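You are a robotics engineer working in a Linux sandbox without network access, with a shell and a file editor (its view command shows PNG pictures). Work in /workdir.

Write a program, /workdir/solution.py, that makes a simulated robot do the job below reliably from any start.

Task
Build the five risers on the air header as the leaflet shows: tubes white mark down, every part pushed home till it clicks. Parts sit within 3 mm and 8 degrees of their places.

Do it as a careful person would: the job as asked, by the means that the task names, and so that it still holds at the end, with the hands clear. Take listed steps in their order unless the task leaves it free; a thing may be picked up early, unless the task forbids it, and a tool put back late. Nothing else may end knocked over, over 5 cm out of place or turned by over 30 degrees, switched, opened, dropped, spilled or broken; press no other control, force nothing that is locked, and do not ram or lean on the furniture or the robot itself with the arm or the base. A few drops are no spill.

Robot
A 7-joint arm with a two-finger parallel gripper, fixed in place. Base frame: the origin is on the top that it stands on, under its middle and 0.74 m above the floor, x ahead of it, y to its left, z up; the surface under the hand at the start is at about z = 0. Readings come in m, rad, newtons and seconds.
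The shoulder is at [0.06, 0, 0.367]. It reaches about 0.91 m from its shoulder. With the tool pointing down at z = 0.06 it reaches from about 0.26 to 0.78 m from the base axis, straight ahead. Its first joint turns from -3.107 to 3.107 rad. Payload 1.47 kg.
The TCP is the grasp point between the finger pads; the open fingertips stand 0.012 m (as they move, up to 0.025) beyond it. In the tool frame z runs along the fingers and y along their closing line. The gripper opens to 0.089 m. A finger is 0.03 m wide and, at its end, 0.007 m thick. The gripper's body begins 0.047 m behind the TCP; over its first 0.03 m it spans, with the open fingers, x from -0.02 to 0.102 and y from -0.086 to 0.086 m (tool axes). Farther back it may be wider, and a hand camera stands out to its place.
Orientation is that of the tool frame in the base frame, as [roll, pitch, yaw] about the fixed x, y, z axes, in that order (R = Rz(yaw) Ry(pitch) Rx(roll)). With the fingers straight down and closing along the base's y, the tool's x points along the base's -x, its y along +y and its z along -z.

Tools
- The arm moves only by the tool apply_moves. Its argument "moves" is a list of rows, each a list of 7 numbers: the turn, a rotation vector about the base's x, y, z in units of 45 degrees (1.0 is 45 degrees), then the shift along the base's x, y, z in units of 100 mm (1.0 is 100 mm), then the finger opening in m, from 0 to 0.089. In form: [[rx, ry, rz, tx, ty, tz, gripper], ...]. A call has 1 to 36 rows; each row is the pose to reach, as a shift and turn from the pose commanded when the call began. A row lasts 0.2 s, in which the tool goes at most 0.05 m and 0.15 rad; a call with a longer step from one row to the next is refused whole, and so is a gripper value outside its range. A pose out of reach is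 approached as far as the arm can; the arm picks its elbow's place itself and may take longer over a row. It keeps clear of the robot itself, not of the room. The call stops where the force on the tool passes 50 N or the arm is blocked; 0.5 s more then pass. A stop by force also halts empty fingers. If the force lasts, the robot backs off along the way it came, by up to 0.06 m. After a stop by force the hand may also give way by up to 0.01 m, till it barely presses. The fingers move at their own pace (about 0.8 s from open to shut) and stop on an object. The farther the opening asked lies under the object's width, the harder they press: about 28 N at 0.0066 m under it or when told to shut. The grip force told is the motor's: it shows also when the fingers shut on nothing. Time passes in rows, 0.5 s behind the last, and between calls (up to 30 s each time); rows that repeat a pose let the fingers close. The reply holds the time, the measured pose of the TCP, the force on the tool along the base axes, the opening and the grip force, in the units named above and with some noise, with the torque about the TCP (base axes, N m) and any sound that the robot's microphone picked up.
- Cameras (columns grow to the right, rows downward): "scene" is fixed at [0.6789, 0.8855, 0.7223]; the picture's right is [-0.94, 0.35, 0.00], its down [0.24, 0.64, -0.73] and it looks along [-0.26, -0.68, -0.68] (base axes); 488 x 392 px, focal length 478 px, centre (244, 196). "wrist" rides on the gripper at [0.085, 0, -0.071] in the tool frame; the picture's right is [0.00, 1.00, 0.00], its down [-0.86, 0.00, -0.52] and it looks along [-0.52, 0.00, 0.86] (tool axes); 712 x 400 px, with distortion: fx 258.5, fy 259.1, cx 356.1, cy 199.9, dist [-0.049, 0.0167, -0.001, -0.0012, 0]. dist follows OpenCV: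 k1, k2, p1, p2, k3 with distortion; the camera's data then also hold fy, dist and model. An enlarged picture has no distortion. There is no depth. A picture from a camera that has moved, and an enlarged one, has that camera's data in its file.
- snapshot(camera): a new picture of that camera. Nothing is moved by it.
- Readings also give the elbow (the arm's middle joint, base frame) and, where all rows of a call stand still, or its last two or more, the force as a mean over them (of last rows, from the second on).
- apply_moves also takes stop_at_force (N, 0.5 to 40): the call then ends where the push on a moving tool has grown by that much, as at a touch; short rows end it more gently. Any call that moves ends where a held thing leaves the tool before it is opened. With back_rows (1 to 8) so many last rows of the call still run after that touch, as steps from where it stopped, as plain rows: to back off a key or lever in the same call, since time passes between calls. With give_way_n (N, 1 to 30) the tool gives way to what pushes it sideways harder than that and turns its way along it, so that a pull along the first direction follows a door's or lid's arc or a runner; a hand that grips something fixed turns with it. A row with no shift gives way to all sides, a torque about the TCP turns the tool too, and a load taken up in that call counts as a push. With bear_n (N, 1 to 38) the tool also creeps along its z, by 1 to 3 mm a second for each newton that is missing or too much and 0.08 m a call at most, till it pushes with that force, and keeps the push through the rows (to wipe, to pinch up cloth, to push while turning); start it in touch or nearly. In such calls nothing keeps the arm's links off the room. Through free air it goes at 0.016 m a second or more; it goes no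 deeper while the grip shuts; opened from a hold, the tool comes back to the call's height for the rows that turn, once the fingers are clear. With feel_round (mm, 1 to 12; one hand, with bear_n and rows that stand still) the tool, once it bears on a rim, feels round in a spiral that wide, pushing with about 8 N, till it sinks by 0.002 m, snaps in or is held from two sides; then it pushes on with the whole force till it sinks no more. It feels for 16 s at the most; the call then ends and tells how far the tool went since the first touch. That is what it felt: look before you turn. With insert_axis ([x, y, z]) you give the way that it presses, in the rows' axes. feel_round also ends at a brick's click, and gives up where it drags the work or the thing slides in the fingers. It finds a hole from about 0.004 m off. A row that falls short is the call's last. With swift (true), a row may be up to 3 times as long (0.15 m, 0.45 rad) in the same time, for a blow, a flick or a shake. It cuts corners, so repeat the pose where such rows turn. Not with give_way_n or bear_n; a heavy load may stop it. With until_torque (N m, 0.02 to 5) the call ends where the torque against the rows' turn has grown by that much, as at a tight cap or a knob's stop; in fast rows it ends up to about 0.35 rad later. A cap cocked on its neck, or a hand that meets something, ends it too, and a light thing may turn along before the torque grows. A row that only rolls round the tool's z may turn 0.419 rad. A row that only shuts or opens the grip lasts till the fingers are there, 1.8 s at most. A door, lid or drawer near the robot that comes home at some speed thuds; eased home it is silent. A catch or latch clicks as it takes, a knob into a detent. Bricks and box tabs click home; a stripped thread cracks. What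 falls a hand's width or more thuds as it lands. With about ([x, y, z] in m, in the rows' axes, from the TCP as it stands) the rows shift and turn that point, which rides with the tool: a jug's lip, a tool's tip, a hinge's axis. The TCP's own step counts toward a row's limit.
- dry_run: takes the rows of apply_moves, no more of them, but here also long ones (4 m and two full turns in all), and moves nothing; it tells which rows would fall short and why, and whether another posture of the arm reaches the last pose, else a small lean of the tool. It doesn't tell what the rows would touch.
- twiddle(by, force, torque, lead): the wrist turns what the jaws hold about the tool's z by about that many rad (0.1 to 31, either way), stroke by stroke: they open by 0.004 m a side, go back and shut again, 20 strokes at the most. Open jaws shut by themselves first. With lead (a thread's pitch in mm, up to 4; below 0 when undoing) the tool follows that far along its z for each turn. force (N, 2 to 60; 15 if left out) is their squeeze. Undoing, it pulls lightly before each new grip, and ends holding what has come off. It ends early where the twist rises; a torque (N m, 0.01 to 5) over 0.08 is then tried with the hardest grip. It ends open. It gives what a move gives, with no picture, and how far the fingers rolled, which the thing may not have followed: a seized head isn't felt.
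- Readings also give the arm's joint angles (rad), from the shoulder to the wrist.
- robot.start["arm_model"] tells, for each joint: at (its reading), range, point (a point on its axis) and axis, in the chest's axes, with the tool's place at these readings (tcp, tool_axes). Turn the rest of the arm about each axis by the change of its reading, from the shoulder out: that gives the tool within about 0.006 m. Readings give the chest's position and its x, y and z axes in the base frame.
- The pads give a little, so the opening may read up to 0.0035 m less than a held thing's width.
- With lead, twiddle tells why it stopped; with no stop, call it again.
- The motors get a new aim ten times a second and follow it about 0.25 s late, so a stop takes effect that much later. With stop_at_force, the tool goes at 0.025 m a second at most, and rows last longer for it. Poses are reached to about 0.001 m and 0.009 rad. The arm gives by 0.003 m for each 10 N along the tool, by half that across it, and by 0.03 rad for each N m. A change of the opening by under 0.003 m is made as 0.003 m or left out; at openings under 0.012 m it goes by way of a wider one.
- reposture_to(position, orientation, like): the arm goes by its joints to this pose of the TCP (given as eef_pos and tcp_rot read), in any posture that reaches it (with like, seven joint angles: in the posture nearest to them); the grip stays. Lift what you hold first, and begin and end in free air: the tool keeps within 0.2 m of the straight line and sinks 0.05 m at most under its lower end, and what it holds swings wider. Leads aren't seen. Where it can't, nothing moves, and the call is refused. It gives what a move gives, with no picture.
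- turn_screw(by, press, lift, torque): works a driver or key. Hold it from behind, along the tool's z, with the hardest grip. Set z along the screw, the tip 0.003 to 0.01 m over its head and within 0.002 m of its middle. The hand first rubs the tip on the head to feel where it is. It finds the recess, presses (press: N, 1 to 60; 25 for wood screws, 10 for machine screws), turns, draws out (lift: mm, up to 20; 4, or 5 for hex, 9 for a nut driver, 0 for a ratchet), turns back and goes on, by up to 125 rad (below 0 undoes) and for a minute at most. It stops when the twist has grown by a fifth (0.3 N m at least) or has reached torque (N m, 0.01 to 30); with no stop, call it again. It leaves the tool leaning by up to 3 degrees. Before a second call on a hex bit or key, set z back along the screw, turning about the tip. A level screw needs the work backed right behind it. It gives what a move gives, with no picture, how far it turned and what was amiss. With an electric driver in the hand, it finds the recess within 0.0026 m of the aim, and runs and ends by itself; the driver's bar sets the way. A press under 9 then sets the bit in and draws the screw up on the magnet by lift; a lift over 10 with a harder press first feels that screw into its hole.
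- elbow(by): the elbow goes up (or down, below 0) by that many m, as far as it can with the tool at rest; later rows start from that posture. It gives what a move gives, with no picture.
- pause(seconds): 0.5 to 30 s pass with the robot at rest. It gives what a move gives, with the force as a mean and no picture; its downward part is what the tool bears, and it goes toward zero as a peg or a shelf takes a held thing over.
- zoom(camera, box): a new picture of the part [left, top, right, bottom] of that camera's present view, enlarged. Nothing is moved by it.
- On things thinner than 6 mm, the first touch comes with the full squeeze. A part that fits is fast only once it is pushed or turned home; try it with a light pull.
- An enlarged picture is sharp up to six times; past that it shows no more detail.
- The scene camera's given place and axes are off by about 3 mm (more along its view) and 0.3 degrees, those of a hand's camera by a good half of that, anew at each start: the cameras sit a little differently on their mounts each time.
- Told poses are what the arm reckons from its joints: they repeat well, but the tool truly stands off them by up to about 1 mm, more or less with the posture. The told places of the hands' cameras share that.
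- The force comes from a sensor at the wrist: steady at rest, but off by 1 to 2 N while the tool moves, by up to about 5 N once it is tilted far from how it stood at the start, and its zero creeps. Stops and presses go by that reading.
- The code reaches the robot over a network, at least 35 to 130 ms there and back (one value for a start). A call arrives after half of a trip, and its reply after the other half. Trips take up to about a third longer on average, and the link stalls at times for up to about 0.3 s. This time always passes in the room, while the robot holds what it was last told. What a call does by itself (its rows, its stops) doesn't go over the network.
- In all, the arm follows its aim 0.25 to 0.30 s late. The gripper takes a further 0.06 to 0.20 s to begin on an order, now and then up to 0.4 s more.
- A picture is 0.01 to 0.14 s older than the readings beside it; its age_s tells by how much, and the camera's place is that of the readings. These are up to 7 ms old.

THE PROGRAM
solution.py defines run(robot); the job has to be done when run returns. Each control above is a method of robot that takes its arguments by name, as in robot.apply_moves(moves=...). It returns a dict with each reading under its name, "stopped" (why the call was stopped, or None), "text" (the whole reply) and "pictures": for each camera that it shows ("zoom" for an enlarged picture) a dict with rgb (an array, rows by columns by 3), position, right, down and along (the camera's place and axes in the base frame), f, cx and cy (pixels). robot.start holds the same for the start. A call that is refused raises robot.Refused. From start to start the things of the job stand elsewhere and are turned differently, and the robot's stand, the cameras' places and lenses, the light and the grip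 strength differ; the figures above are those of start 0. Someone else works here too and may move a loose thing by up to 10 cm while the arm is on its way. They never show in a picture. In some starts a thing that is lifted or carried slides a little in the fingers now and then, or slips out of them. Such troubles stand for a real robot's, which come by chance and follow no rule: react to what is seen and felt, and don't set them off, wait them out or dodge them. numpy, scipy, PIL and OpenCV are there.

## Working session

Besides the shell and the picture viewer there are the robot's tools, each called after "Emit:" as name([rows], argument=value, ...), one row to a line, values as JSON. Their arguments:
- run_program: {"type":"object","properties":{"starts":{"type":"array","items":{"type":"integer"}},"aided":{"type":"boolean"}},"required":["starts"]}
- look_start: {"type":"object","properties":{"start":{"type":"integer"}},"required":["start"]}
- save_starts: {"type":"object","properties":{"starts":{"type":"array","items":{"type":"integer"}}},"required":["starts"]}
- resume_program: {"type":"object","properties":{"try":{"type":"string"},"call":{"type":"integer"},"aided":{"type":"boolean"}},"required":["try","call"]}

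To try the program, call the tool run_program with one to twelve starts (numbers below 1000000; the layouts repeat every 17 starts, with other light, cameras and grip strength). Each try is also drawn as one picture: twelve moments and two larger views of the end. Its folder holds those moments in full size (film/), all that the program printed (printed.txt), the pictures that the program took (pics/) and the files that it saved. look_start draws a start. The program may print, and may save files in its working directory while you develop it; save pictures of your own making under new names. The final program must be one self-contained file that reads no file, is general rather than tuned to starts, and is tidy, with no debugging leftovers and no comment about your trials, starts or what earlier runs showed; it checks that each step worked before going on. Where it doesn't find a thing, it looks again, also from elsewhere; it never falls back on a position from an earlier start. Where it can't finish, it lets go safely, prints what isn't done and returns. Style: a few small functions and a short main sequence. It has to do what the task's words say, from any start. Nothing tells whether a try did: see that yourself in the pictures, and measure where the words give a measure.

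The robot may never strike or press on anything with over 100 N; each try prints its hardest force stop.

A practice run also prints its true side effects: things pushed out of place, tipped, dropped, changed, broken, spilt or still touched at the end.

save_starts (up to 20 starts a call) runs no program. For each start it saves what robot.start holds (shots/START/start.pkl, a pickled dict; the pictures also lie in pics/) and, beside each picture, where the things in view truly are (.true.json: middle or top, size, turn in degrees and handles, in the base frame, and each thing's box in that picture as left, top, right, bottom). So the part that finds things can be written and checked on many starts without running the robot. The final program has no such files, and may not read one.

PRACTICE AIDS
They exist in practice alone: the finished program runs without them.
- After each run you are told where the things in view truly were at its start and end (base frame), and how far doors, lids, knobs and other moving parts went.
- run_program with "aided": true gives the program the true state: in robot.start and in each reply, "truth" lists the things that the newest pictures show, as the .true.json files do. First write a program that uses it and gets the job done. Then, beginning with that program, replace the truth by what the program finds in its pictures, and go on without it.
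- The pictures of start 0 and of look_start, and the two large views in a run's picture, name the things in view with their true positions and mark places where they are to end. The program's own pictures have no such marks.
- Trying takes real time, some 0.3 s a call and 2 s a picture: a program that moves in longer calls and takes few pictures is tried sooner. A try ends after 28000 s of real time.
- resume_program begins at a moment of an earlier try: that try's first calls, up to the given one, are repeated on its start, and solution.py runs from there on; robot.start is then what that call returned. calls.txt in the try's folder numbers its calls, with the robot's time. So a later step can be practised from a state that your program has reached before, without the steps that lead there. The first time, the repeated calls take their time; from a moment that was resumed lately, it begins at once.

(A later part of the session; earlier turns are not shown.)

```bash
cd /workdir; cat src/58_find.py src/60_plan.py
```

```text
# ---------------------------------------------------------------- finding loose parts

TELLING = np.array([0, 2.5, 2.5, 2.5, 1.3, 1, 1, 1, 1])
GAINS = TELLING[:, None] * (2 * MATCHES - 1) * (np.arange(8) != UNSEEN)


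def evidence(views, kind, poses, rods=None, fineness=1.0):
    """For each pose, the weighted area (mm2) in which the views agree with the part, and the most that could."""
    rods = kind.rods if rods is None else rods
    radius = np.linalg.norm(hull_points(rods)[..., :2], axis=-1).max()
    lengthwise, crosswise = (np.linspace(-1, 1, 2 * int(n * fineness) + 1)[1::2] for n in (24, radius / 0.0016))
    agreed, possible = np.zeros((2, len(poses)))
    for view in views:
        eyes = apply(inv(poses), view.eye[None])
        sight = unit(kind.middle[:3, 3] - eyes)
        side = unit(np.cross(sight, Z) + 1e-6 * X)
        extent = kind.length / 2 * np.hypot(sight[..., :1], sight[..., 1:2]) + radius * np.abs(sight[..., 2:])
        aims = (kind.middle[:3, 3] + np.repeat(lengthwise, len(crosswise))[:, None] * extent * np.cross(side, sight)
                + np.tile(crosswise, len(lengthwise))[:, None] * radius * side)
        colours = cast(rods, (eyes + 0 * aims).reshape(-1, 3), unit(aims - eyes).reshape(-1, 3))[1].reshape(len(poses), -1)
        labels = view.label_at(view.project(apply(poses, aims)), view.unexplained)
        area = 4e6 * radius * extent.ravel()
        agreed += area * GAINS[colours, labels].mean(1)
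        possible += area * (TELLING[colours] * (labels != UNSEEN)).mean(1)
    return agreed, possible


def polish(views, kind, pose, rounds, play, axes=np.eye(3)):
    """Shifts and turns a guess at random, by about play on the axes, and keeps what agrees best with the views."""
    for spread in 0.6 ** np.arange(rounds):
        steps = spread * RANDOM.normal(size=(30, 6)) * play
        steps[0] = 0
        middle = frame((pose @ kind.middle)[:3, 3], axes)
        tried = middle @ twist(steps) @ inv(middle) @ pose
        pose = tried[evidence(views, kind, tried, kind.body, 0.8)[0].argmax()]
    return pose


def with_handle(views, kind, pose):
    """The pose rolled about the part's axis to where its handle is seen."""
    if kind.handle is None:
        return pose
    rolled = pose @ turn(Z, circle(36))
    return rolled[evidence(views, kind, rolled, fineness=1.5)[0].argmax()]


def by_mark(views, kind, pose):
    """The pose, or the same end for end, whichever has the white mark where it belongs."""
    if kind.mark is None:
        return pose
    outward = np.c_[np.cos(circle(90)), np.sin(circle(90)), np.zeros(90)]
    band = outward * kind.radius + (kind.mark + MM * np.array([-0.5, 0, 0.5]))[:, None, None] * Z
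    options, whiteness = (pose, pose @ kind.end_for_end), [0, 0]
    for view, (i, option) in itertools.product(views, enumerate(options)):
        points = apply(option, band)
        facing = (unit(view.eye - points) * (outward @ option[:3, :3].T)).sum(-1)
        red = cv2.remap(view.smooth[..., 0], view.project(points).astype(np.float32), None, cv2.INTER_LINEAR)
        whiteness[i] += (red * (facing > 0.45)).sum() * view.focal / np.linalg.norm(view.eye - pose[:3, 3])
    return options[int(np.argmax(whiteness))]


def blobs(view, colour, level):
    """Pixels in the middle of unexplained patches of a colour; long patches give several."""
    count, regions, stats, middles = cv2.connectedComponentsWithStats((view.unexplained == colour).astype(np.uint8))
    for i in 1 + np.flatnonzero(stats[1:, 4] > 12):
        per_mm = MM * view.focal / ((view.on_level(middles[i], level) - view.eye) @ view.pose[:3, 2])
        area, size = stats[i, 4] / per_mm ** 2, stats[i, 2:4].max() / per_mm
        if {PALE: 400, GOLD: 40}.get(colour, 8) < area < 2500:
            yield middles[i]
            if colour != PALE and size > 26:
                pixels = np.argwhere(regions == i)[:, ::-1] - middles[i]
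                longest = np.linalg.svd(pixels, full_matrices=False)[2][0]
                spread = (pixels @ longest).std() * longest
                yield from (middles[i] + spread, middles[i] - spread)


def levels(view, pixel, bench):
    """The heights of the surfaces on which a thing seen at a pixel may rest."""
    spot = apply(inv(bench), view.on_level(pixel[None], bench[2, 3] + 0.02)) * (1, 1, 0)
    if distances(WORKTOP, spot)[0, 0] > 0 or distances(ROOM, spot + 0.01 * Z).min() < 0:
        return []
    inside = (BOARDS['half'] - np.abs(spot - BOARDS['pose'][:, :3, 3]))[:, :2].min(1)
    return bench[2, 3] + np.r_[[0] * bool(inside.max() < 0.03), 2 * BOARDS['half'][inside > -0.03, 2]]


def guesses(view, kinds, pixel, colour, level):
    """The few resting parts that best explain a patch of a colour at a pixel."""
    options = []
    for kind, height in [(kind, height) for kind in kinds for c, height in kind.beacons if c == colour]:
        for poses in kind.resting(circle(20)):
            beacons = (poses @ shift(height * MM * Z))[:, :3, 3]
            poses = shift(view.on_level(pixel, level + beacons[:, 2:]) - beacons) @ poses
            agreed = evidence([view], kind, poses, kind.body, 0.7)[0]
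            options.append((agreed.max(), Part(kind, poses[agreed.argmax()])))
    return [part for agreed, part in sorted(options, key=lambda option: -option[0])[:3] if agreed > -100]


def candidates(views, kinds, bench):
    """Rough poses of parts that would explain the coloured patches in the views."""
    parts = []
    for view, colour in itertools.product(views, sorted({colour for kind in kinds for colour, _ in kind.beacons})):
        for guess in [guess for pixel in blobs(view, colour, bench[2, 3] + 0.015) for level in levels(view, pixel, bench)
                      for guess in guesses(view, kinds, pixel, colour, level)]:
            near = [other for other in views if other.shows(guess.middle)]
            if not any(guess.kind is part.kind and np.linalg.norm(guess.middle - part.middle) < 0.004
                       and guess.pose[:3, 2] @ part.pose[:3, 2] > 0.95 for part in parts):
                play = (0.003, 0.003, 0, 0, 0, 0.12 if guess.kind.length > 0.03 else 0.3)
                guess.pose = polish(near, guess.kind, guess.pose, 1, play)
                if agreement(near, guess)[1] > -0.1:
                    guess.pose = with_handle(near, guess.kind, polish(near, guess.kind, guess.pose, 3, play))
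                    parts.append(guess)
    return parts


def agreement(views, part):
    """How much speaks for a part being where it is thought to be: an area per view, and a share up to 1."""
    views = [view for view in views if view.shows(part.middle)]
    agreed, possible = evidence(views, part.kind, part.pose[None], fineness=1.5)
    return agreed[0], agreed[0] / (possible[0] + 60)


def settled(kind, pose, bench):
    """The pose, put level on the table or the pegboard if it nearly is."""
    tilt, middle = np.arccos(np.clip(pose[2, 2], -1, 1)), shift((pose @ kind.middle)[:3, 3])
    for steady in (0, kind.lean, np.pi):
        if abs(tilt - steady) < 0.08:
            pose = middle @ turn(unit(np.cross(Z, pose[:3, 2])), steady - tilt) @ inv(middle) @ pose
    lowest = apply(inv(bench) @ pose, hull_points(kind.body))[..., 2].min()
    return next((shift((level - lowest) * Z) @ pose for level in (0, 0.010) if abs(level - lowest) < 0.003), pose)


def detect(views, wanted, bench):
    """Finds as many of the wanted kinds as the views show, the clearest first."""
    wanted, found = list(wanted), []
    parts = candidates(views, list(dict.fromkeys(wanted)), bench)
    while parts:
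        rated = [(agreement(views, part), part) for part in parts if part.kind in wanted]
        parts = [part for (area, share), part in sorted(rated, key=lambda r: -r[0][0] * r[0][1]) if share > 0.2 and area > 150]
        if parts:
            part = parts.pop(0)
            kind, near = part.kind, [view for view in views if view.shows(part.middle)]
            tip = 0.2 if kind.length > 0.02 else 0.005
            play = (0.005, 0.005, 0.005, tip, tip, 0.2)
            pose = with_handle(near, kind, fit(near, kind, part.pose, play))
            part.pose = settled(kind, by_mark(near, kind, fit(near, kind, pose, play)), bench)
            if agreement(near, part)[1] > 0.35:
                if kind.handle is not None and part.pose[2, 0] < 0:
                    part.pose = part.pose @ kind.end_for_end
                found.append(part)
                wanted.remove(kind)
                for view in near:
                    view.explain(part.rods, 0.0012)
    return found


# ---------------------------------------------------------------- planning grasps

BACK = shift(-0.06 * Z)
DOWNWARD = turn(X, np.pi)
PITCHES = np.radians(np.arange(0, 181, 15))


def pad_lines(width, pitch):
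    """Ways for the pads to cross a rod along z at a pitch, from its +x side.

    Each is a tool pose, the lowest and highest points of the rod that the pads cover, and a cost.
    """
    sin, cos, tip, heights = np.sin(pitch), np.cos(pitch), fingertip(width), np.arange(-0.06, 0.06, 0.0005)
    slant = PAD_HALF_WIDTH * abs(cos)
    for bite in (0.0045, 0.007, slant + 0.010 * sin, max(0.013, 2 * slant * min(1, 1.5 * sin))):
        aside = slant + tip * sin - bite
        across, along = -aside * cos - heights * sin, aside * sin - heights * cos
        covered = heights[(np.abs(across) < PAD_HALF_WIDTH) & (along < tip) & (along > tip - PAD_LENGTH)]
        yield shift(aside * X) @ turn(Y, pitch) @ DOWNWARD, covered[0], covered[-1], 120 * max(0, 0.010 - bite)


def both_ways(jaws, poses, costs):
    """A group of like grasps with the camera to one side and to the other; it should not see the part end on."""
    return [(jaws, turned, costs + (turned[0, 2, :3] @ unit(Z - X)) ** 4) for turned in (poses, poses @ HALF_TURN) if len(poses)]


@functools.cache
def firm_grasps(kind):
    """Groups of grasps square to a round stretch: (shut and open width), tool poses in the part's frame, costs."""
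    laps, groups = MM * np.array([7.5, 9, 10.5, 12, 15, 18, 22, 27, 33]), []
    for (low, high, width), pitch in itertools.product(kind.grips, PITCHES):
        options = [(shift(height * Z) @ pose, min(high, height + last) - max(low, height + first), cost)
                   for pose, first, last, cost in pad_lines(width, pitch) for height in np.r_[high - laps - first, low + laps - last]]
        poses, contacts, costs = (np.array(column) for column in zip(*options))
        good = (contacts > 0.007) & (hand_clearance(kind.body, poses, width + 0.001) > 0)
        groups += both_ways((width, width + 0.010), poses[good], (costs + 100 * np.maximum(0, 0.018 - contacts))[good])
    return groups


@functools.cache
def rough_grasps(kind):
    """Groups of grasps that are narrow, askew or on the two ends: good enough to fetch a part from an awkward place."""
    hull, groups = hull_points(kind.body), []
    points = np.linspace(hull[:, :16], hull[:, 16:], 10).reshape(-1, 3)
    for skew, pitch in itertools.product(np.radians([-75, -45, -30, -15, 0, 15, 30, 45, 75, 90]), PITCHES):
        shut = kind.length if abs(skew) > 1 else 2 * kind.radius
        stations = (kind.length / 2 - 0.005) * np.cos(skew) ** 3 * np.linspace(-1, 1, 7 if abs(skew) < 1 else 1)
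        options = [(kind.middle @ shift(station * Z) @ turn(X, skew) @ shift(-(first + last) / 2 * Z) @ pose, cost + 40 * abs(station))
                   for pose, first, last, cost in pad_lines(shut, pitch) for station in stations]
        poses, costs = (np.array(column) for column in zip(*options))
        x, y, z = np.moveaxis(apply(inv(poses), points), -1, 0)
        needed = 2 * np.where((np.abs(x) < PAD_HALF_WIDTH + 0.002) & (z < 0.027), np.abs(y), 0).max(1) + 0.006
        for spare in (0, 0.005):
            wide = np.median(needed) + spare
            good = (needed <= wide + 0.001) & (hand_clearance(kind.body, poses, shut + 0.001 if skew == 0 else wide) > -0.0005)
            if wide < FULL_OPENING:
                groups += both_ways((min(shut, wide), wide), poses[good], costs[good] + 2.5 - 200 * spare + 3 * abs(np.sin(2 * skew)))
    return groups


def stance_costs(solids, tools, jaws):
    """How ill each tool pose suits for gripping or letting go; infinite where the hand has no room."""
    wrists = (tools @ shift(-WRIST[2] * Z))[..., :3, 3]
    gaps, room = np.zeros((2,) + tools.shape[:-2])
    near = (wrists[..., 2] > 0.07) & (np.linalg.norm(wrists - SHOULDER, axis=-1) < 0.72)
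    gaps[near] = clearance(solids, tools[near], np.r_[finger_balls(jaws[0]), finger_balls(jaws[1])])
    room[gaps > 0.0012] = clearance(solids, tools[gaps > 0.0012], palm_balls(jaws[1]))
    outward = (tools[..., :3, 3] - SHOULDER) * (1, 1, 0)
    easy = unit(unit(outward) * np.clip(np.linalg.norm(outward, axis=-1, keepdims=True) / 0.3 - 1.6, -0.3, 1.5) - Z)
    costs = 1 - (tools[..., :3, 2] * easy).sum(-1) + 300 * np.maximum(0, 0.004 - gaps) + 60 * np.maximum(0, 0.02 - room)
    return np.where(room > 0.005, costs, np.inf)


def lifted(tool, pose):
    """The tool's pose once the part at a pose is clear: straight up if it stands, else also back along the fingers."""
    return shift(0.05 * Z) @ tool if abs(pose[2, 2]) > 0.9 else shift(0.025 * Z) @ tool @ BACK


def has_room(solids, tool, other, opening):
    """Whether the hand can shift from one pose to another."""
    return hand_clearance(solids, shift(np.linspace(0, 1, 7)[:, None] * (other - tool)[:3, 3]) @ tool, opening).min() > 0.001


def best_stance(solids, poses, grasp, costs, jaws, now):
    """Cost, index and postures (backed off, there, lifted) for the part's pose that suits the arm best; or None."""
    found = []
    for i in np.argsort(costs):
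        if len(found) == 3 or not np.isfinite(costs[i]):
            break
        tool = poses[i] @ grasp
        path = [tool @ BACK, tool, lifted(tool, poses[i])]
        way = reach(solids, path, now)
        if way and has_room(solids, tool, path[0], jaws[1]) and has_room(solids, tool, path[2], jaws[0]):
            found.append((costs[i] + way[1], i, way[0]))
    return min(found, key=lambda stance: stance[0], default=None)


Plan = collections.namedtuple('Plan', 'cost part jaws grasp pick_q goal place_q')


def plan_move(solids, part, groups, goals, now):
    """The best Plan to bring a part to one of the goals, which are its poses as held from its +x side; or None."""
    rolls = turn(Z, np.arctan2(part.pose[2, 1], part.pose[2, 0]) + circle(24))
    around = solids if part.kind.handle is None else join(solids, moved(part.pose, part.kind.handle))
    options, plans = [], []
    for jaws, grasps, costs in groups:
        picks = stance_costs(around, part.pose @ rolls @ grasps[:, None], jaws)
        some = np.flatnonzero(np.isfinite(picks).any(1))
        some = some[np.argsort(costs[some] + picks[some].min(1))[:20]]
        places = stance_costs(solids, goals @ grasps[some, None], jaws)
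        totals = costs[some] + picks[some].min(1) + places.min(1)
        options += [(totals[i], costs[some[i]], jaws, grasps[some[i]], picks[some[i]], places[i]) for i in np.argsort(totals)[:3]]
    for total, cost, jaws, grasp, picks, places in sorted(options, key=lambda option: option[0]):
        if len(plans) == 8 or not np.isfinite(total):
            break
        pick = best_stance(around, part.pose @ rolls, grasp, picks, jaws, now)
        place = pick and best_stance(solids, goals, grasp, places, jaws, pick[2][2])
        if place:
            roll = rolls[pick[1]]
            plans.append(Plan(cost + pick[0] + place[0], part, jaws, roll @ grasp, pick[2][0], goals[place[1]] @ inv(roll), place[2][2]))
    return min(plans, key=lambda plan: plan.cost, default=None)


def plan_twist(solids, part, angle, now):
    """A Plan to take a seated part from above, with its handle in view, and turn it about its axis; or None."""
    width, plans = 2 * part.kind.radius, []
    for grasp in turn(Z, circle(12)) @ shift((part.kind.length - 0.011 + fingertip(width)) * Z) @ DOWNWARD:
        path = part.pose @ turn(Z, np.linspace(0, angle, 9)) @ grasp
        way = reach(solids, [path[0] @ BACK, *path, path[-1] @ BACK], now)
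        if way and hand_clearance(solids, path, width + 0.010).min() > 0.003:
            plans.append(Plan(way[1] + grasp[1, 0], part, (width, width + 0.010), grasp, way[0][0], None, None))
    return min(plans, key=lambda plan: plan.cost, default=None)
```

```bash
cd /workdir; cat src/65_shop.py src/70_job.py
```

```text
# ---------------------------------------------------------------- what is known of the workplace

class Shop:
    """Where the bench and the leaflet are, which parts are loose, and which are fast on each riser."""

    def __init__(self, bench, leaflet):
        self.bench, self.leaflet, self.surveyed = bench, moved(inv(bench) @ leaflet, LEAFLET), False
        self.loose, self.fast, self.astray = [], [[] for _ in RISERS], None

    def solids(self, without=None):
        unknown = [] if self.surveyed else [box(-330, 480, -250, 280, 0, 60), box(-322, -200, -50, 80, 0, 85)]
        fixed = join(HEADER, BOARDS, PEGS, TABLE, ROOM, self.leaflet, *unknown)
        parts = [moved(part.pose, part.kind.hull) for part in sum(self.fast, self.loose) if part is not without]
        return join(STAND, moved(self.bench, fixed), *parts)

    def scenery(self):
        """The fixed things that may hide a loose part, or look like one."""
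        fixed = moved(self.bench, join(HEADER, ROOM[1:3], self.leaflet[:1]))
        return join(STAND, fixed, *[part.rods for part in sum(self.fast, [])])

    def to_come(self, riser):
        return [KINDS[name] for name in RISERS[riser][len(self.fast[riser]):]]

    def seat(self, riser):
        """The pose that the riser's next part has when it is home."""
        below = sum(part.kind.length - part.kind.sink for part in self.fast[riser])
        return self.bench @ PORTS[riser] @ shift((below - self.to_come(riser)[0].sink) * Z)

    def missing(self):
        """The kinds that are still needed and whose place is not known."""
        kinds = [kind for riser in range(len(RISERS)) for kind in self.to_come(riser)]
        for part in self.loose:
            kinds.remove(part.kind)
        return kinds

    def forget(self, part):
        """The part's place is no longer certain; the next search begins where it was last."""
        self.loose, self.astray = [other for other in self.loose if other is not part], part

    def lay_bys(self, part, height):
        """Poses for a part lying at a height over two free and handy spots of the table."""
        spots = apply(self.bench, np.mgrid[-0.2:0.44:0.02, -0.17:0.2:0.02, 0:1].reshape(3, -1).T)
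        solids = self.solids(part)
        solids = join(solids[solids['pose'][:, 2, 3] > -0.05], moved(self.bench, box(-165, 165, -40, 40, 0, 100)))
        room = np.minimum(distances(solids, spots + 0.01 * Z).min(0), distances(solids, spots + 0.2 * Z).min(0) - 0.08)
        merit = np.minimum(room, 0.08) - 0.3 * np.abs(np.linalg.norm((spots - SHOULDER)[:, :2], axis=1) - 0.5)
        lying = shift(height * Z) @ part.kind.resting(circle(12))[0]
        lying[:, :2, 3] -= (lying @ part.kind.middle)[:, :2, 3]
        best = np.argsort(-merit - 0.01 * RANDOM.random(len(spots)))[:2]
        return (shift(spots[best, None]) @ lying).reshape(-1, 4, 4)


# ---------------------------------------------------------------- looking

WHOLE = np.array([0.5, 0.5]), 1
VANTAGES = [(0, -0.05), (0, 0.12), (0.33, 0.14), (0.33, -0.12), (0.16, 0),
            (-0.25, -0.1), (-0.3, 0.15), (0.15, -0.2), (0.25, 0.3), (0.5, -0.1), (0.5, 0.2), (-0.5, 0)]


def find_workplace(arm):
    """The bench and the leaflet, roughly; the arm goes elsewhere, high over the table, until they show."""
    for heading in (-0.9, 0, 0.9, None):
        for camera in ('scene', 'wrist'):
            view = arm.picture(camera, *WHOLE)
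            bench, bench_score = find_bench(view)
            leaflet, leaflet_score = find_leaflet(view, bench)
            if bench_score > 0.65 and leaflet_score > 0.55:
                return Shop(bench, leaflet)
        if heading is not None:
            spot = apply(turn(Z, heading), np.array([(0.45, 0, 0.3)]))[0]
            arm.overlook(join(STAND, box(-1500, 1500, -1500, 1500, -200, 280)), spot, 0.25, 0)
    raise Setback('the header and the leaflet are not to be seen')


def measure_bench(arm, shop):
    """Measures the header, and the camera's place on the hand, from close views of the ports."""
    arm.overlook(shop.solids(), shop.bench[:3, 3], 0.33, 0)
    bench, score = find_bench(arm.picture('wrist', *WHOLE))
    if score > 0.6 and np.abs(between(shop.bench, bench)).max() < 0.06:
        shop.bench = bench
    ports, shots = [(shop.bench @ port)[:3, 3] for port in PORTS], []
    for _ in range(4):
        arm.overlook(shop.solids(), ports[2], 0.22, 0.4, [tool for tool, _ in shots])
        shots += [(arm.pose, arm.close_up(port, 0.07)) for port in ports]
    bench, camera, weight = calibrate(shots, shop.bench, arm.camera)
    if weight < 100:
        raise Setback('the ports could not be measured')
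    shop.bench, arm.camera = bench, camera
    shop.loose = [Part(KINDS[name], bench @ slot) for name, slot in RACK]


def look_over(arm, shop, spot):
    """Views of the table round a spot with all that is known blanked out; parts that are gone are forgotten."""
    try:
        arm.overlook(shop.solids(), spot, 0.33, 0)
    except Setback:
        return []
    views = arm.panorama()
    for view in views:
        view.explain(join(shop.scenery(), moved(arm.pose, hand_shape(arm.reply['opening']))), 0.002)
    shop.loose = [part for part in shop.loose if agreement(views, part)[1] > -0.1]
    for view, part in itertools.product(views, shop.loose):
        view.explain(part.rods, 0.002)
    return views


def search(arm, shop):
    """Looks from one place after another until every part that is needed has been found."""
    spots, views, astray = apply(shop.bench, np.c_[VANTAGES, np.zeros(len(VANTAGES))]), [], shop.astray
    if astray:
        last = astray.middle * (1, 1, 0)
        spots = [last, *sorted(spots, key=lambda spot: np.linalg.norm(spot - last))]
    arm.grip(FULL_OPENING)
    for count, spot in enumerate(spots):
        views += look_over(arm, shop, spot)
        if shop.surveyed or count >= 4:
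            found = detect(views, shop.missing(), shop.bench)
            for part in found:
                if astray and part.kind.handle is not None and np.linalg.norm(part.middle - astray.middle) < 0.03:
                    part.pose = part.pose if part.pose[:3, 2] @ astray.pose[:3, 2] > 0 else part.pose @ part.kind.end_for_end
            shop.loose, shop.surveyed, shop.astray = shop.loose + found, True, None
            if not shop.missing():
                return


def inspect(arm, shop, part, play, axes=np.eye(3)):
    """Corrects a part's pose, by about play on the axes, from a close look."""
    kind, view = part.kind, arm.close_up(part.middle, part.kind.length + 0.04)
    others = join(shop.scenery(), *[other.rods for other in shop.loose if other is not part])
    sight = np.linspace(view.eye, apply(part.pose, np.outer((0, 0.5, 1), kind.length * Z)), 30)[:-4].reshape(-1, 3)
    in_front = others[distances(others, sight).min(1) < 0.004]
    view.explain(join(in_front, moved(arm.pose, hand_shape(arm.reply['opening']))), 0)
    starts = part.pose, polish([view], kind, part.pose, 5, 2.5 * np.array(play), axes)
    fitted = [Part(kind, by_mark([view], kind, fit([view], kind, pose, play, axes))) for pose in starts]
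    shares = np.array([agreement([view], option)[1] for option in fitted]) - (0, 0.04)
    if shares.max() < 0.25:
        shop.forget(part)
        raise Setback(f'the {kind.name} is not where it was thought to be')
    part.pose = fitted[shares.argmax()].pose


# ---------------------------------------------------------------- handling a part

RESTING_PLAY = (0.002, 0.002, 0.0003, 0.01, 0.01, 0.08)
HELD_PLAY = (0.0015, 0.0003, 0.0015, 0.01, 0.04, 0.01)
SEATED_PLAY = (0.0007, 0.0007, 0.0007, 0.005, 0.005, 0.2)
JOINT_STIFFNESS = np.array([610, 610, 900, 900, 900, 550, 550])
NEARLY_HOME = shift(0.003 * Z)


def heading_error(pose, goal):
    """The turn about its axis that gives a part the goal's heading."""
    return np.arctan2(pose[:3, 1] @ goal[:3, 0], pose[:3, 0] @ goal[:3, 0])


def feel_to(arm, pose, force, pace=0.005):
    """Moves to a pose unless something is in the way; returns how far short the tool stays."""
    arm.move(pose, stop_at_force=force, pace=pace)
    return np.linalg.norm(between(arm.pose, pose)[:3])


def let_go(arm, opening):
    arm.load = None
    arm.grip(opening)
    feel_to(arm, arm.pose @ BACK, 10)


def stand_off(arm, shop, plan, play):
    """Brings the open hand before a part and looks at it."""
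    arm.grip(plan.jaws[1])
    arm.travel(shop.solids(), plan.pick_q, plan.part.pose @ plan.grasp @ BACK)
    inspect(arm, shop, plan.part, play)


def take_hold(arm, shop, plan):
    """Goes in from the stand-off and grips the part."""
    part, (shut, wide), tool = plan.part, plan.jaws, plan.part.pose @ plan.grasp
    correction = between(arm.pose, tool @ BACK)
    if (np.abs(correction) > np.repeat((0.012, 0.25), 3)).any() or hand_clearance(shop.solids(part), tool, wide) < 0:
        raise Setback(f'the {part.kind.name} has moved')
    if (np.abs(correction) > np.repeat((0.002, 0.03), 3)).any():
        feel_to(arm, tool @ BACK, 5)
    shop.forget(part)
    if feel_to(arm, tool, 5) > 0.0025 or not shut - 0.005 < arm.grip(0) < wide - 0.002:
        let_go(arm, wide)
        raise Setback(f'the {part.kind.name} could not be gripped')
    arm.load, part.pose, part.seated = part, arm.pose @ inv(plan.grasp), False


def pick(arm, shop, plan):
    """Grips a part and lifts it; returns the pose that it had."""
    stand_off(arm, shop, plan, RESTING_PLAY)
    take_hold(arm, shop, plan)
    origin = plan.part.pose
    if feel_to(arm, lifted(arm.pose, origin), 15) > 0.005:
        let_go(arm, plan.jaws[1])
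        raise Setback(f'the {plan.part.kind.name} does not come free')
    return origin


def carry(arm, shop, goal, q):
    """Takes the held part to just above a goal; returns the tool's pose for the goal."""
    tool = goal @ inv(arm.load.pose) @ arm.pose
    arm.travel(shop.solids(), q, lifted(tool, goal))
    return tool


def lay_down(arm, shop, goal, q, opening):
    feel_to(arm, carry(arm, shop, goal, q), 4, pace=0.003)
    let_go(arm, opening)


def insert(arm, shop, seat):
    """Checks how the part sits in the fingers and slides it nearly home."""
    part = arm.load
    for _ in range(3):
        inspect(arm, shop, part, HELD_PLAY, arm.pose[:3, :3])
        goal = NEARLY_HOME @ seat @ turn(Z, -heading_error(part.pose, seat))
        tool = goal @ inv(part.pose) @ arm.pose
        if goal[:3, 2] @ part.pose[:3, 2] < 0.8 or hand_clearance(shop.solids(), shift(0.003 * Z) @ tool, arm.reply['opening']) < 0:
            break
        feel_to(arm, shift((part.kind.sink + 0.002) * Z) @ tool, 5)
        if feel_to(arm, tool, 4, pace=0.002) > 0.003:
            arm.nudge(np.zeros(6), rest=1, bear_n=10, feel_round=4, insert_axis=[0, 0, -1])
        left = between(arm.pose, tool)[:3]
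        if np.linalg.norm(left[:2]) < 0.005 and left[2] > -0.003:
            arm.load, part.pose = None, shift(-0.0015 * Z) @ goal
            return
        feel_to(arm, shift(0.03 * Z) @ arm.pose, 15)
        feel_to(arm, lifted(tool, goal), 10)
    raise Setback(f'the {part.kind.name} does not go in')


def put_on(arm, shop, plan, seat):
    """Picks a part and leaves it seated on its riser; it goes back where it was if that fails."""
    part, origin, q = plan.part, pick(arm, shop, plan), arm.q
    try:
        carry(arm, shop, plan.goal, plan.place_q)
        insert(arm, shop, seat)
    except Setback:
        if arm.load:
            lay_down(arm, shop, origin, q, plan.jaws[1])
        raise
    shop.loose, shop.astray, part.seated = shop.loose + [part], None, True
    let_go(arm, plan.jaws[1])


def face_front(arm, shop, part, seat):
    """Turns a seated valve until its handle faces the front."""
    for _ in range(3):
        plan = plan_twist(shop.solids(part), part, heading_error(part.pose, seat), arm.q)
        if plan is None:
            break
        stand_off(arm, shop, plan, SEATED_PLAY)
        angle = heading_error(part.pose, seat)
        if abs(angle) > 0.04:
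            take_hold(arm, shop, plan)
            arm.nudge(np.r_[0, 0, 0, angle * Z], until_torque=0.6)
            shop.loose, shop.astray, part.seated = shop.loose + [part], None, True
            let_go(arm, plan.jaws[1])
            inspect(arm, shop, part, SEATED_PLAY)
        if abs(heading_error(part.pose, seat)) < 0.06:
            return
    raise Setback(f'the {part.kind.name} could not be turned to the front')


def bear_down(arm, clicks):
    """From above a part, touches it and presses straight down, harder and harder, until a click is heard."""
    idle, start = arm.force(), arm.pose
    if feel_to(arm, shift(-0.053 * Z) @ start, 3, pace=0.002) > 0.0005:
        touch, total = arm.pose, np.zeros(6)
        for push in (12, 21, 29, 36, 41, 44):
            if arm.clicks > clicks or arm.reply['stopped'] and push > 12:
                break
            j = jacobian(links(arm.q))
            force = np.array(arm.reply.get('mean force', arm.reply['contact_force'])) - idle
            step = (j / JOINT_STIFFNESS @ j.T)[:, :3] @ (force - push * Z) + 0.5 * between(arm.pose, touch) * (1, 1, 0, 1, 1, 1)
            arm.nudge(step, rest=2, pace=0.003)
            total += step
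        if not arm.reply['stopped']:
            arm.nudge(-total, pace=0.005)
    arm.move(start)


def press(arm, shop, part, seat, clicks):
    """Presses a seated part home with the shut fingertips."""
    solids, poses = shop.solids(part), seat @ turn(Z, circle(24))
    on_top = shift((part.kind.length + fingertip(0)) * Z) @ DOWNWARD
    costs = stance_costs(solids, poses @ on_top, (0, 0)) + 0.3 * np.linalg.norm(between(arm.pose, poses @ on_top)[:, 3:], axis=1)
    stance = best_stance(solids, poses, on_top, costs, (0, 0), arm.q)
    if stance is None:
        raise Setback(f'the {part.kind.name} cannot be reached from above')
    arm.grip(0)
    arm.travel(shop.solids(), stance[2][2], lifted(poses[stance[1]] @ on_top, seat))
    bear_down(arm, clicks)


# ---------------------------------------------------------------- the job

def move_aside(arm, shop, parts):
    """Lays the first of the parts that can be fetched on a free spot, where it is easy to take."""
    for part, height in itertools.product(parts, (0.0015, 0.009, 0.017)):
        grasps = firm_grasps(part.kind) + rough_grasps(part.kind)
        plan = plan_move(shop.solids(part), part, grasps, shop.lay_bys(part, height), arm.q)
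        if plan:
            pick(arm, shop, plan)
            return lay_down(arm, shop, plan.goal, plan.place_q, plan.jaws[1])
    raise Setback(f'the {parts[0].kind.name} cannot be reached')


def clear_header(arm, shop):
    """Moves a part that the finished risers would shut in; False if there is none."""
    risers = moved(shop.bench, join(*[moved(port, rod(0, 140, 22)) for port in PORTS]))
    for part in shop.loose:
        if part.pose[2, 2] < 0.9 and distances(risers, part.middle[None] + 0.06 * Z).min() < 0.07:
            if not plan_move(join(shop.solids(part), risers), part, firm_grasps(part.kind), shop.lay_bys(part, 0.0015), arm.q):
                move_aside(arm, shop, [part])
                return True
    return False


def fetch(arm, shop, kind, seat):
    """Seats a part of a kind and returns it; or only brings one within easy reach, and returns None."""
    def distance(point):
        return lambda part: np.linalg.norm(part.middle - point)

    parts = sorted((part for part in shop.loose if part.kind is kind), key=distance(seat[:3, 3]))
    if not parts:
        raise Setback(f'no {kind.name} is to be seen')
    if distance((seat @ kind.middle)[:3, 3])(parts[0]) < 0.025:
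        parts = parts[:1]
        if parts[0].seated:
            return parts[0]
    for part in parts:
        plan = plan_move(shop.solids(part), part, firm_grasps(kind), NEARLY_HOME @ seat @ turn(Z, circle(24)), arm.q)
        if plan:
            put_on(arm, shop, plan, seat)
            return part
    neighbours = [other for other in shop.loose if other not in parts and distance(parts[0].middle)(other) < 0.07]
    return move_aside(arm, shop, parts + neighbours)


def add_part(arm, shop, riser):
    """Makes the next part of a riser fast, or takes a step towards that."""
    kind, seat, clicks = shop.to_come(riser)[0], shop.seat(riser), arm.clicks
    part = fetch(arm, shop, kind, seat)
    if part is None:
        return
    if kind.handle is not None and arm.clicks == clicks:
        face_front(arm, shop, part, seat)
    if arm.clicks == clicks:
        press(arm, shop, part, seat, clicks)
    if arm.clicks == clicks:
        part.seated, part.pose = False, part.pose if kind.handle is None else part.pose @ kind.end_for_end
        raise Setback(f'the {kind.name} does not click')
    part.pose = seat
    shop.loose.remove(part)
    shop.fast[riser].append(part)


def attempt(step, arm, *arguments):
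    """Runs a step; after a setback, says so and returns None."""
    try:
        return step(arm, *arguments) or True
    except (Setback, arm.robot.Refused) as setback:
        print('setback:', setback)


def build(arm, shop):
    """Works upward, always on the riser whose next part ends lowest, so that the hand has room."""
    tries = collections.Counter()
    while True:
        waiting = [(riser, len(shop.fast[riser])) for riser in range(len(RISERS)) if shop.to_come(riser)]
        waiting = [place for place in waiting if tries[place] < 8]
        if not waiting:
            return
        place = min(waiting, key=lambda p: shop.seat(p[0])[2, 3] + shop.to_come(p[0])[0].length + 0.05 * max(0, tries[p] - 4))
        tries[place] += 1
        if shop.astray or all(part.kind is not shop.to_come(place[0])[0] for part in shop.loose):
            attempt(search, arm, shop)
        attempt(add_part, arm, shop, place[0])


def run(robot):
    arm = Arm(robot)
    shop = find_workplace(arm)
    measure_bench(arm, shop)
    search(arm, shop)
    for _ in range(5):
        try:
            if not clear_header(arm, shop):
                break
        except Setback as setback:
            print('setback:', setback)
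        if shop.astray:
            search(arm, shop)
    build(arm, shop)
    arm.move(shift(0.05 * Z) @ arm.pose)
    for riser in range(len(RISERS)):
        if shop.to_come(riser):
            print(f'not done on port {riser + 1}:', ', '.join(kind.name for kind in shop.to_come(riser)))
```

```bash
cd /workdir; cat dev/hook.py; cat tmp/lib.py; cat tmp/ins.py; ls tmp runs survey survey/0
```

```text
# ---- dev hooks
import signal, time, pickle, traceback
signal.alarm(7000)
np.set_printoptions(precision=3, suppress=True, linewidth=220)
T0 = time.time(); CALLS = [0]; ARM = [None]
def log(*a): print('%4.0f %3d' % (time.time() - T0, CALLS[0]), *a, file=open('log.txt', 'a'))
print_ = print
def mm(v): return str((np.asarray(v) * 1000).round(1))
def tw(v): return mm(v[:3]) + str(np.degrees(v[3:]).round(1))
_init = View.__init__
def init(self, picture, pose): _init(self, picture, pose); self.raw = picture
View.__init__ = init
_picture = Arm.picture
SHOTS = [0]; TAG = ['']; LASTV = [None]
def picture(self, camera, middle, zoom):
    v = _picture(self, camera, middle, zoom); CALLS[0] += 1
    p = dict(v.raw); p['png'] = cv2.imencode('.png', p.pop('rgb'))[1]
    v.number = SHOTS[0]; LASTV[0] = v
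    pickle.dump(dict(p, tool=self.pose, q=self.q, view=v.pose, tag=TAG[0], opening=self.reply['opening']), open('v%03d.pkl' % SHOTS[0], 'wb')); SHOTS[0] += 1
    return v
Arm.picture = picture
_trace = Arm.trace
def trace(self, corners, pose):
    ok = _trace(self, corners, pose)
    if not ok: log('  TRACE FAILED at', self.q, 'goal', corners[-1], len(corners), self.reply['stopped'])
    return ok
Arm.trace = trace
_note = Arm.note
KNOWN = ('time', 'eef_pos', 'tcp_rot', 'contact_force', 'torque', 'opening', 'grip_force', 'joint angles', 'elbow', 'chest position', 'chest axes', "joints allow a turn about the tool's z of", 'mean force', 'mean torque')
def note(self, reply):
    CALLS[0] += 1; ARM[0] = self
    extra = [l for l in reply['text'].split('\n') if l.split(':')[0] not in KNOWN and 'stops so' not in l and l.strip()]
    if extra or TAG[0] in ('bear_down', 'insert'):
        log('    %s t=%.0f' % (TAG[0], reply['time']), mm(reply['eef_pos']), 'F', reply.get('mean force', reply['contact_force']), 'T', reply['torque'], 'o', reply['opening'], str(extra)[:260] if extra else '')
    return _note(self, reply)
Arm.note = note
def tagged(name, before=None, after=None):
    f = globals()[name]
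    def g(*a, **k):
        old = TAG[0]; TAG[0] = name
        try:
            s = before(*a, **k) if before else None
            r = f(*a, **k)
            if after: after(s, r, *a, **k)
            return r
        except Setback as e:
            if name in ('add_part', 'clear_header', 'search', 'inspect', 'insert'): log('SETBACK in', name, e)
            raise
        except Exception as e:
            if name in ('add_part', 'clear_header', 'search', 'run'): log('EXC', traceback.format_exc())
            raise
        finally: TAG[0] = old
    globals()[name] = g
def desc(plan):
    g = plan.grasp; T = plan.part.pose @ g
    return '%s at %s b%.0f sk%.0f t%.0f r%.0f cost %.1f jaws %s' % (plan.part.kind.name, mm(plan.part.middle), np.degrees(np.arccos(np.clip(-g[2, 2], -1, 1))) * (1 if g[2, 0] <= 1e-6 else -1), np.degrees(np.arcsin(np.clip(g[2, 1], -1, 1))), np.degrees(np.arccos(np.clip(-T[2, 2], -1, 1))), np.degrees(np.arcsin(T[2, 1])), plan.cost, mm(plan.jaws))
def insp_after(old, r, arm, shop, part, play, axes=np.eye(3)):
    d = between(old @ part.kind.middle, part.pose @ part.kind.middle); v = LASTV[0]
    log('  inspect v%03d' % v.number, part.kind.name, tw(np.r_[d[:3] @ axes, d[3:] @ axes]), 'share %.2f' % agreement([v], part)[1])
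    pickle.dump(dict(name=part.kind.name, old=old, new=part.pose, play=play, axes=axes), open('i%03d.pkl' % v.number, 'wb'))
def insp_before(arm, shop, part, play, axes=np.eye(3)):
    pickle.dump(dict(name=part.kind.name, old=part.pose, new=None, play=play, axes=axes), open('i%03d.pkl' % SHOTS[0], 'wb')); return part.pose
def save(shop, arm): pickle.dump(dict(bench=shop.bench, leaflet=shop.leaflet, camera=arm.camera, q=arm.q, loose=[(p.kind.name, p.pose, p.seated) for p in shop.loose], fast=[[(p.kind.name, p.pose) for p in r] for r in shop.fast]), open('s%03d.pkl' % CALLS[0], 'wb'))
tagged('inspect', insp_before, insp_after)
tagged('add_part', lambda arm, shop, riser: (save(shop, arm), log('== P%d' % (riser + 1), shop.to_come(riser)[0].name)))
tagged('pick', lambda arm, shop, plan: log('  pick', desc(plan)))
tagged('take_hold', None, lambda s, r, arm, shop, plan: log('  held, opening', arm.reply['opening']))
tagged('move_aside', lambda arm, shop, parts: log('  move aside', [p.kind.name for p in parts]))
tagged('search', lambda arm, shop: log('search', [k.name for k in shop.missing()]), lambda s, r, arm, shop: log('  still missing', [k.name for k in shop.missing()]))
tagged('measure_bench', None, lambda s, r, arm, shop: log('bench', mm(shop.bench[:3, 3])))
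tagged('face_front', lambda arm, shop, part, seat: log('  twist %.0f' % np.degrees(heading_error(part.pose, seat))))
_cal = calibrate
def calibrate(*a):
    r = _cal(*a); log('cal weight %.0f' % r[2]); return r
for n in ('insert', 'bear_down', 'clear_header', 'lay_down', 'let_go', 'carry', 'press', 'run'): tagged(n)
import sys,time,glob; sys.path.insert(0,'/workdir/tmp')
from common import *
import common
tbench=common.bench
for _f in sorted(glob.glob('/workdir/src/*.py')): exec(compile(open(_f).read(),_f,'exec'))
def true_bench(i): c,R=tbench(i); return frame(c,R)
def draw(view,solids,img=None,col=(0,255,0),k=1):
    img=np.ascontiguousarray(view.smooth[:,:,::-1].astype(np.uint8)) if img is None else img
    for P in hull_points(solids):
        if ((P-view.eye)@view.pose[:3,2]).min()<.01: continue
        u=(view.project(P)+.5)*k-.5
        if np.abs(u).max()<1e4: cv2.polylines(img,[cv2.convexHull((u*16).astype(np.int32))],True,col,1,cv2.LINE_AA,4)
    return img
PAL=A([(90,130,160),(255,80,0),(0,0,255),(0,200,0),(0,230,255),(0,0,0),(255,255,255),(160,160,160),(200,0,200)],np.uint8)
def load(f,camera=None):
    p=pickle.load(open(f,'rb')); p['rgb']=cv2.imdecode(p['png'],1)
    v=View(p,p['view'] if camera is None else p['tool']@camera); v.tag=p['tag']; v.tool=p['tool']; v.raw=p; v.opening=p['opening']; return v
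def views(i,tag,camera=None):
    out=[]
    for f in sorted(glob.glob(f'/workdir/survey/{i}/v*.pkl')):
        if pickle.load(open(f,'rb'))['tag'].startswith(tag): out.append(load(f,camera))
    return out
def first(i): return pickle.load(open(f'/workdir/survey/{i}/first.pkl','rb'))
def bgr(v): return np.ascontiguousarray(v.smooth[:,:,::-1].astype(np.uint8))

def show(view,rods,half=None,k=None,span=1,size=300,centre=None):
    c=rods['pose'][:,:3,3].mean(0) if centre is None else centre; z=(c-view.eye)@view.pose[:3,2]; half=half or .04
    u=view.project(c); k=size/2/(half*view.focal/z)
    M=A([[k,0,size/2-k*u[0]],[0,k,size/2-k*u[1]]]); im=cv2.warpAffine(bgr(view),M,(size,size),flags=cv2.INTER_CUBIC)
    P,W,o,w=edges(view,rods,span*MM)
    for p,ww in zip(view.project(P)@M[:,:2].T+M[:,2],w/max(w.max() if len(w) else 1,1e-9)): cv2.circle(im,tuple((p*16).astype(int)),14,(0,255,0) if ww>.2 else (255,0,255),-1,cv2.LINE_AA,4)
    return im
from lib import *
def inspections(run,nums=None):
    for f in sorted(glob.glob(f'runs/{run}/i*.pkl')):
        n=int(f.split('/i')[-1][:-4])
        if nums and n not in nums: continue
        I=pickle.load(open(f,'rb')); v=load(f'runs/{run}/v{n:03d}.pkl'); yield n,I,v
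def tile(n,I,v,size=300,poses=None):
    k=KINDS[I['name']]; pose=I['new'] if I['new'] is not None else I['old']
    im=show(v,moved(pose,k.rods),k.length/2+.016,size=size,centre=(I['old']@k.middle)[:3,3]); cv2.putText(im,'%d %s%s'%(n,k.name,'' if I['new'] is not None else ' LOST'),(2,12),0,.45,(255,255,255),1,cv2.LINE_AA); return im
if __name__=='__main__':
    run=glob.glob('runs/'+sys.argv[1]+'*')[0][5:]; nums=[int(a) for a in sys.argv[2:]]
    ims=[tile(*a,size=300 if nums else 200) for a in inspections(run,nums)]
    mont(ims,'tmp/a.png',min(len(ims),6 if nums else 9))
runs:
002_start1
003_start0
004_start0
005_start0
006_start0
007_start0
008_start0
009_start0
010_start0
011_start0
012_start0
013_start0
014_start0
015_start0
016_start0
017_start0
018_start0
019_start0
020_start0
021_start0
022_start0
023_start0
024_start0
025_start0
026_start0
027_start0
028_start9
029_start0
029_start4
030_start0
030_start4
031_start1
031_start2
031_start3
031_start5
031_start6
031_start7
031_start8
031_start9
032_start10
032_start11
032_start12
032_start13
032_start14
032_start15
032_start16
033_start14

survey:
0
1
10
11
12
13
14
15
16
2
3
4
5
6
7
8
9

survey/0:
calls.txt
film
film.png
first.pkl
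log.txt
pics
printed.txt
solution.py
v000.pkl
v001.pkl
v002.pkl
v003.pkl
v004.pkl
v005.pkl
v006.pkl
v007.pkl
v008.pkl
v009.pkl
v010.pkl
v011.pkl
v012.pkl
v013.pkl
v014.pkl
v015.pkl
v016.pkl
v017.pkl
v018.pkl
v019.pkl
v020.pkl
v021.pkl
v022.pkl
v023.pkl
v024.pkl
v025.pkl
v026.pkl
v027.pkl
v028.pkl
v029.pkl
v030.pkl
v031.pkl
v032.pkl

tmp:
a.png
b.png
cal.pkl
common.py
g.py
h.py
ins.py
k.py
lib.py
m.py
o.py
parts.pkl
run.py
sc0.png
sc1.png
t.py
t1.py
t10.py
t11.py
t12.py
t2.py
t3.py
t4.py
t5.py
t6.py
t7.py
t8.py
t9.py
wr0.png
wr1.png
wr2.png
```

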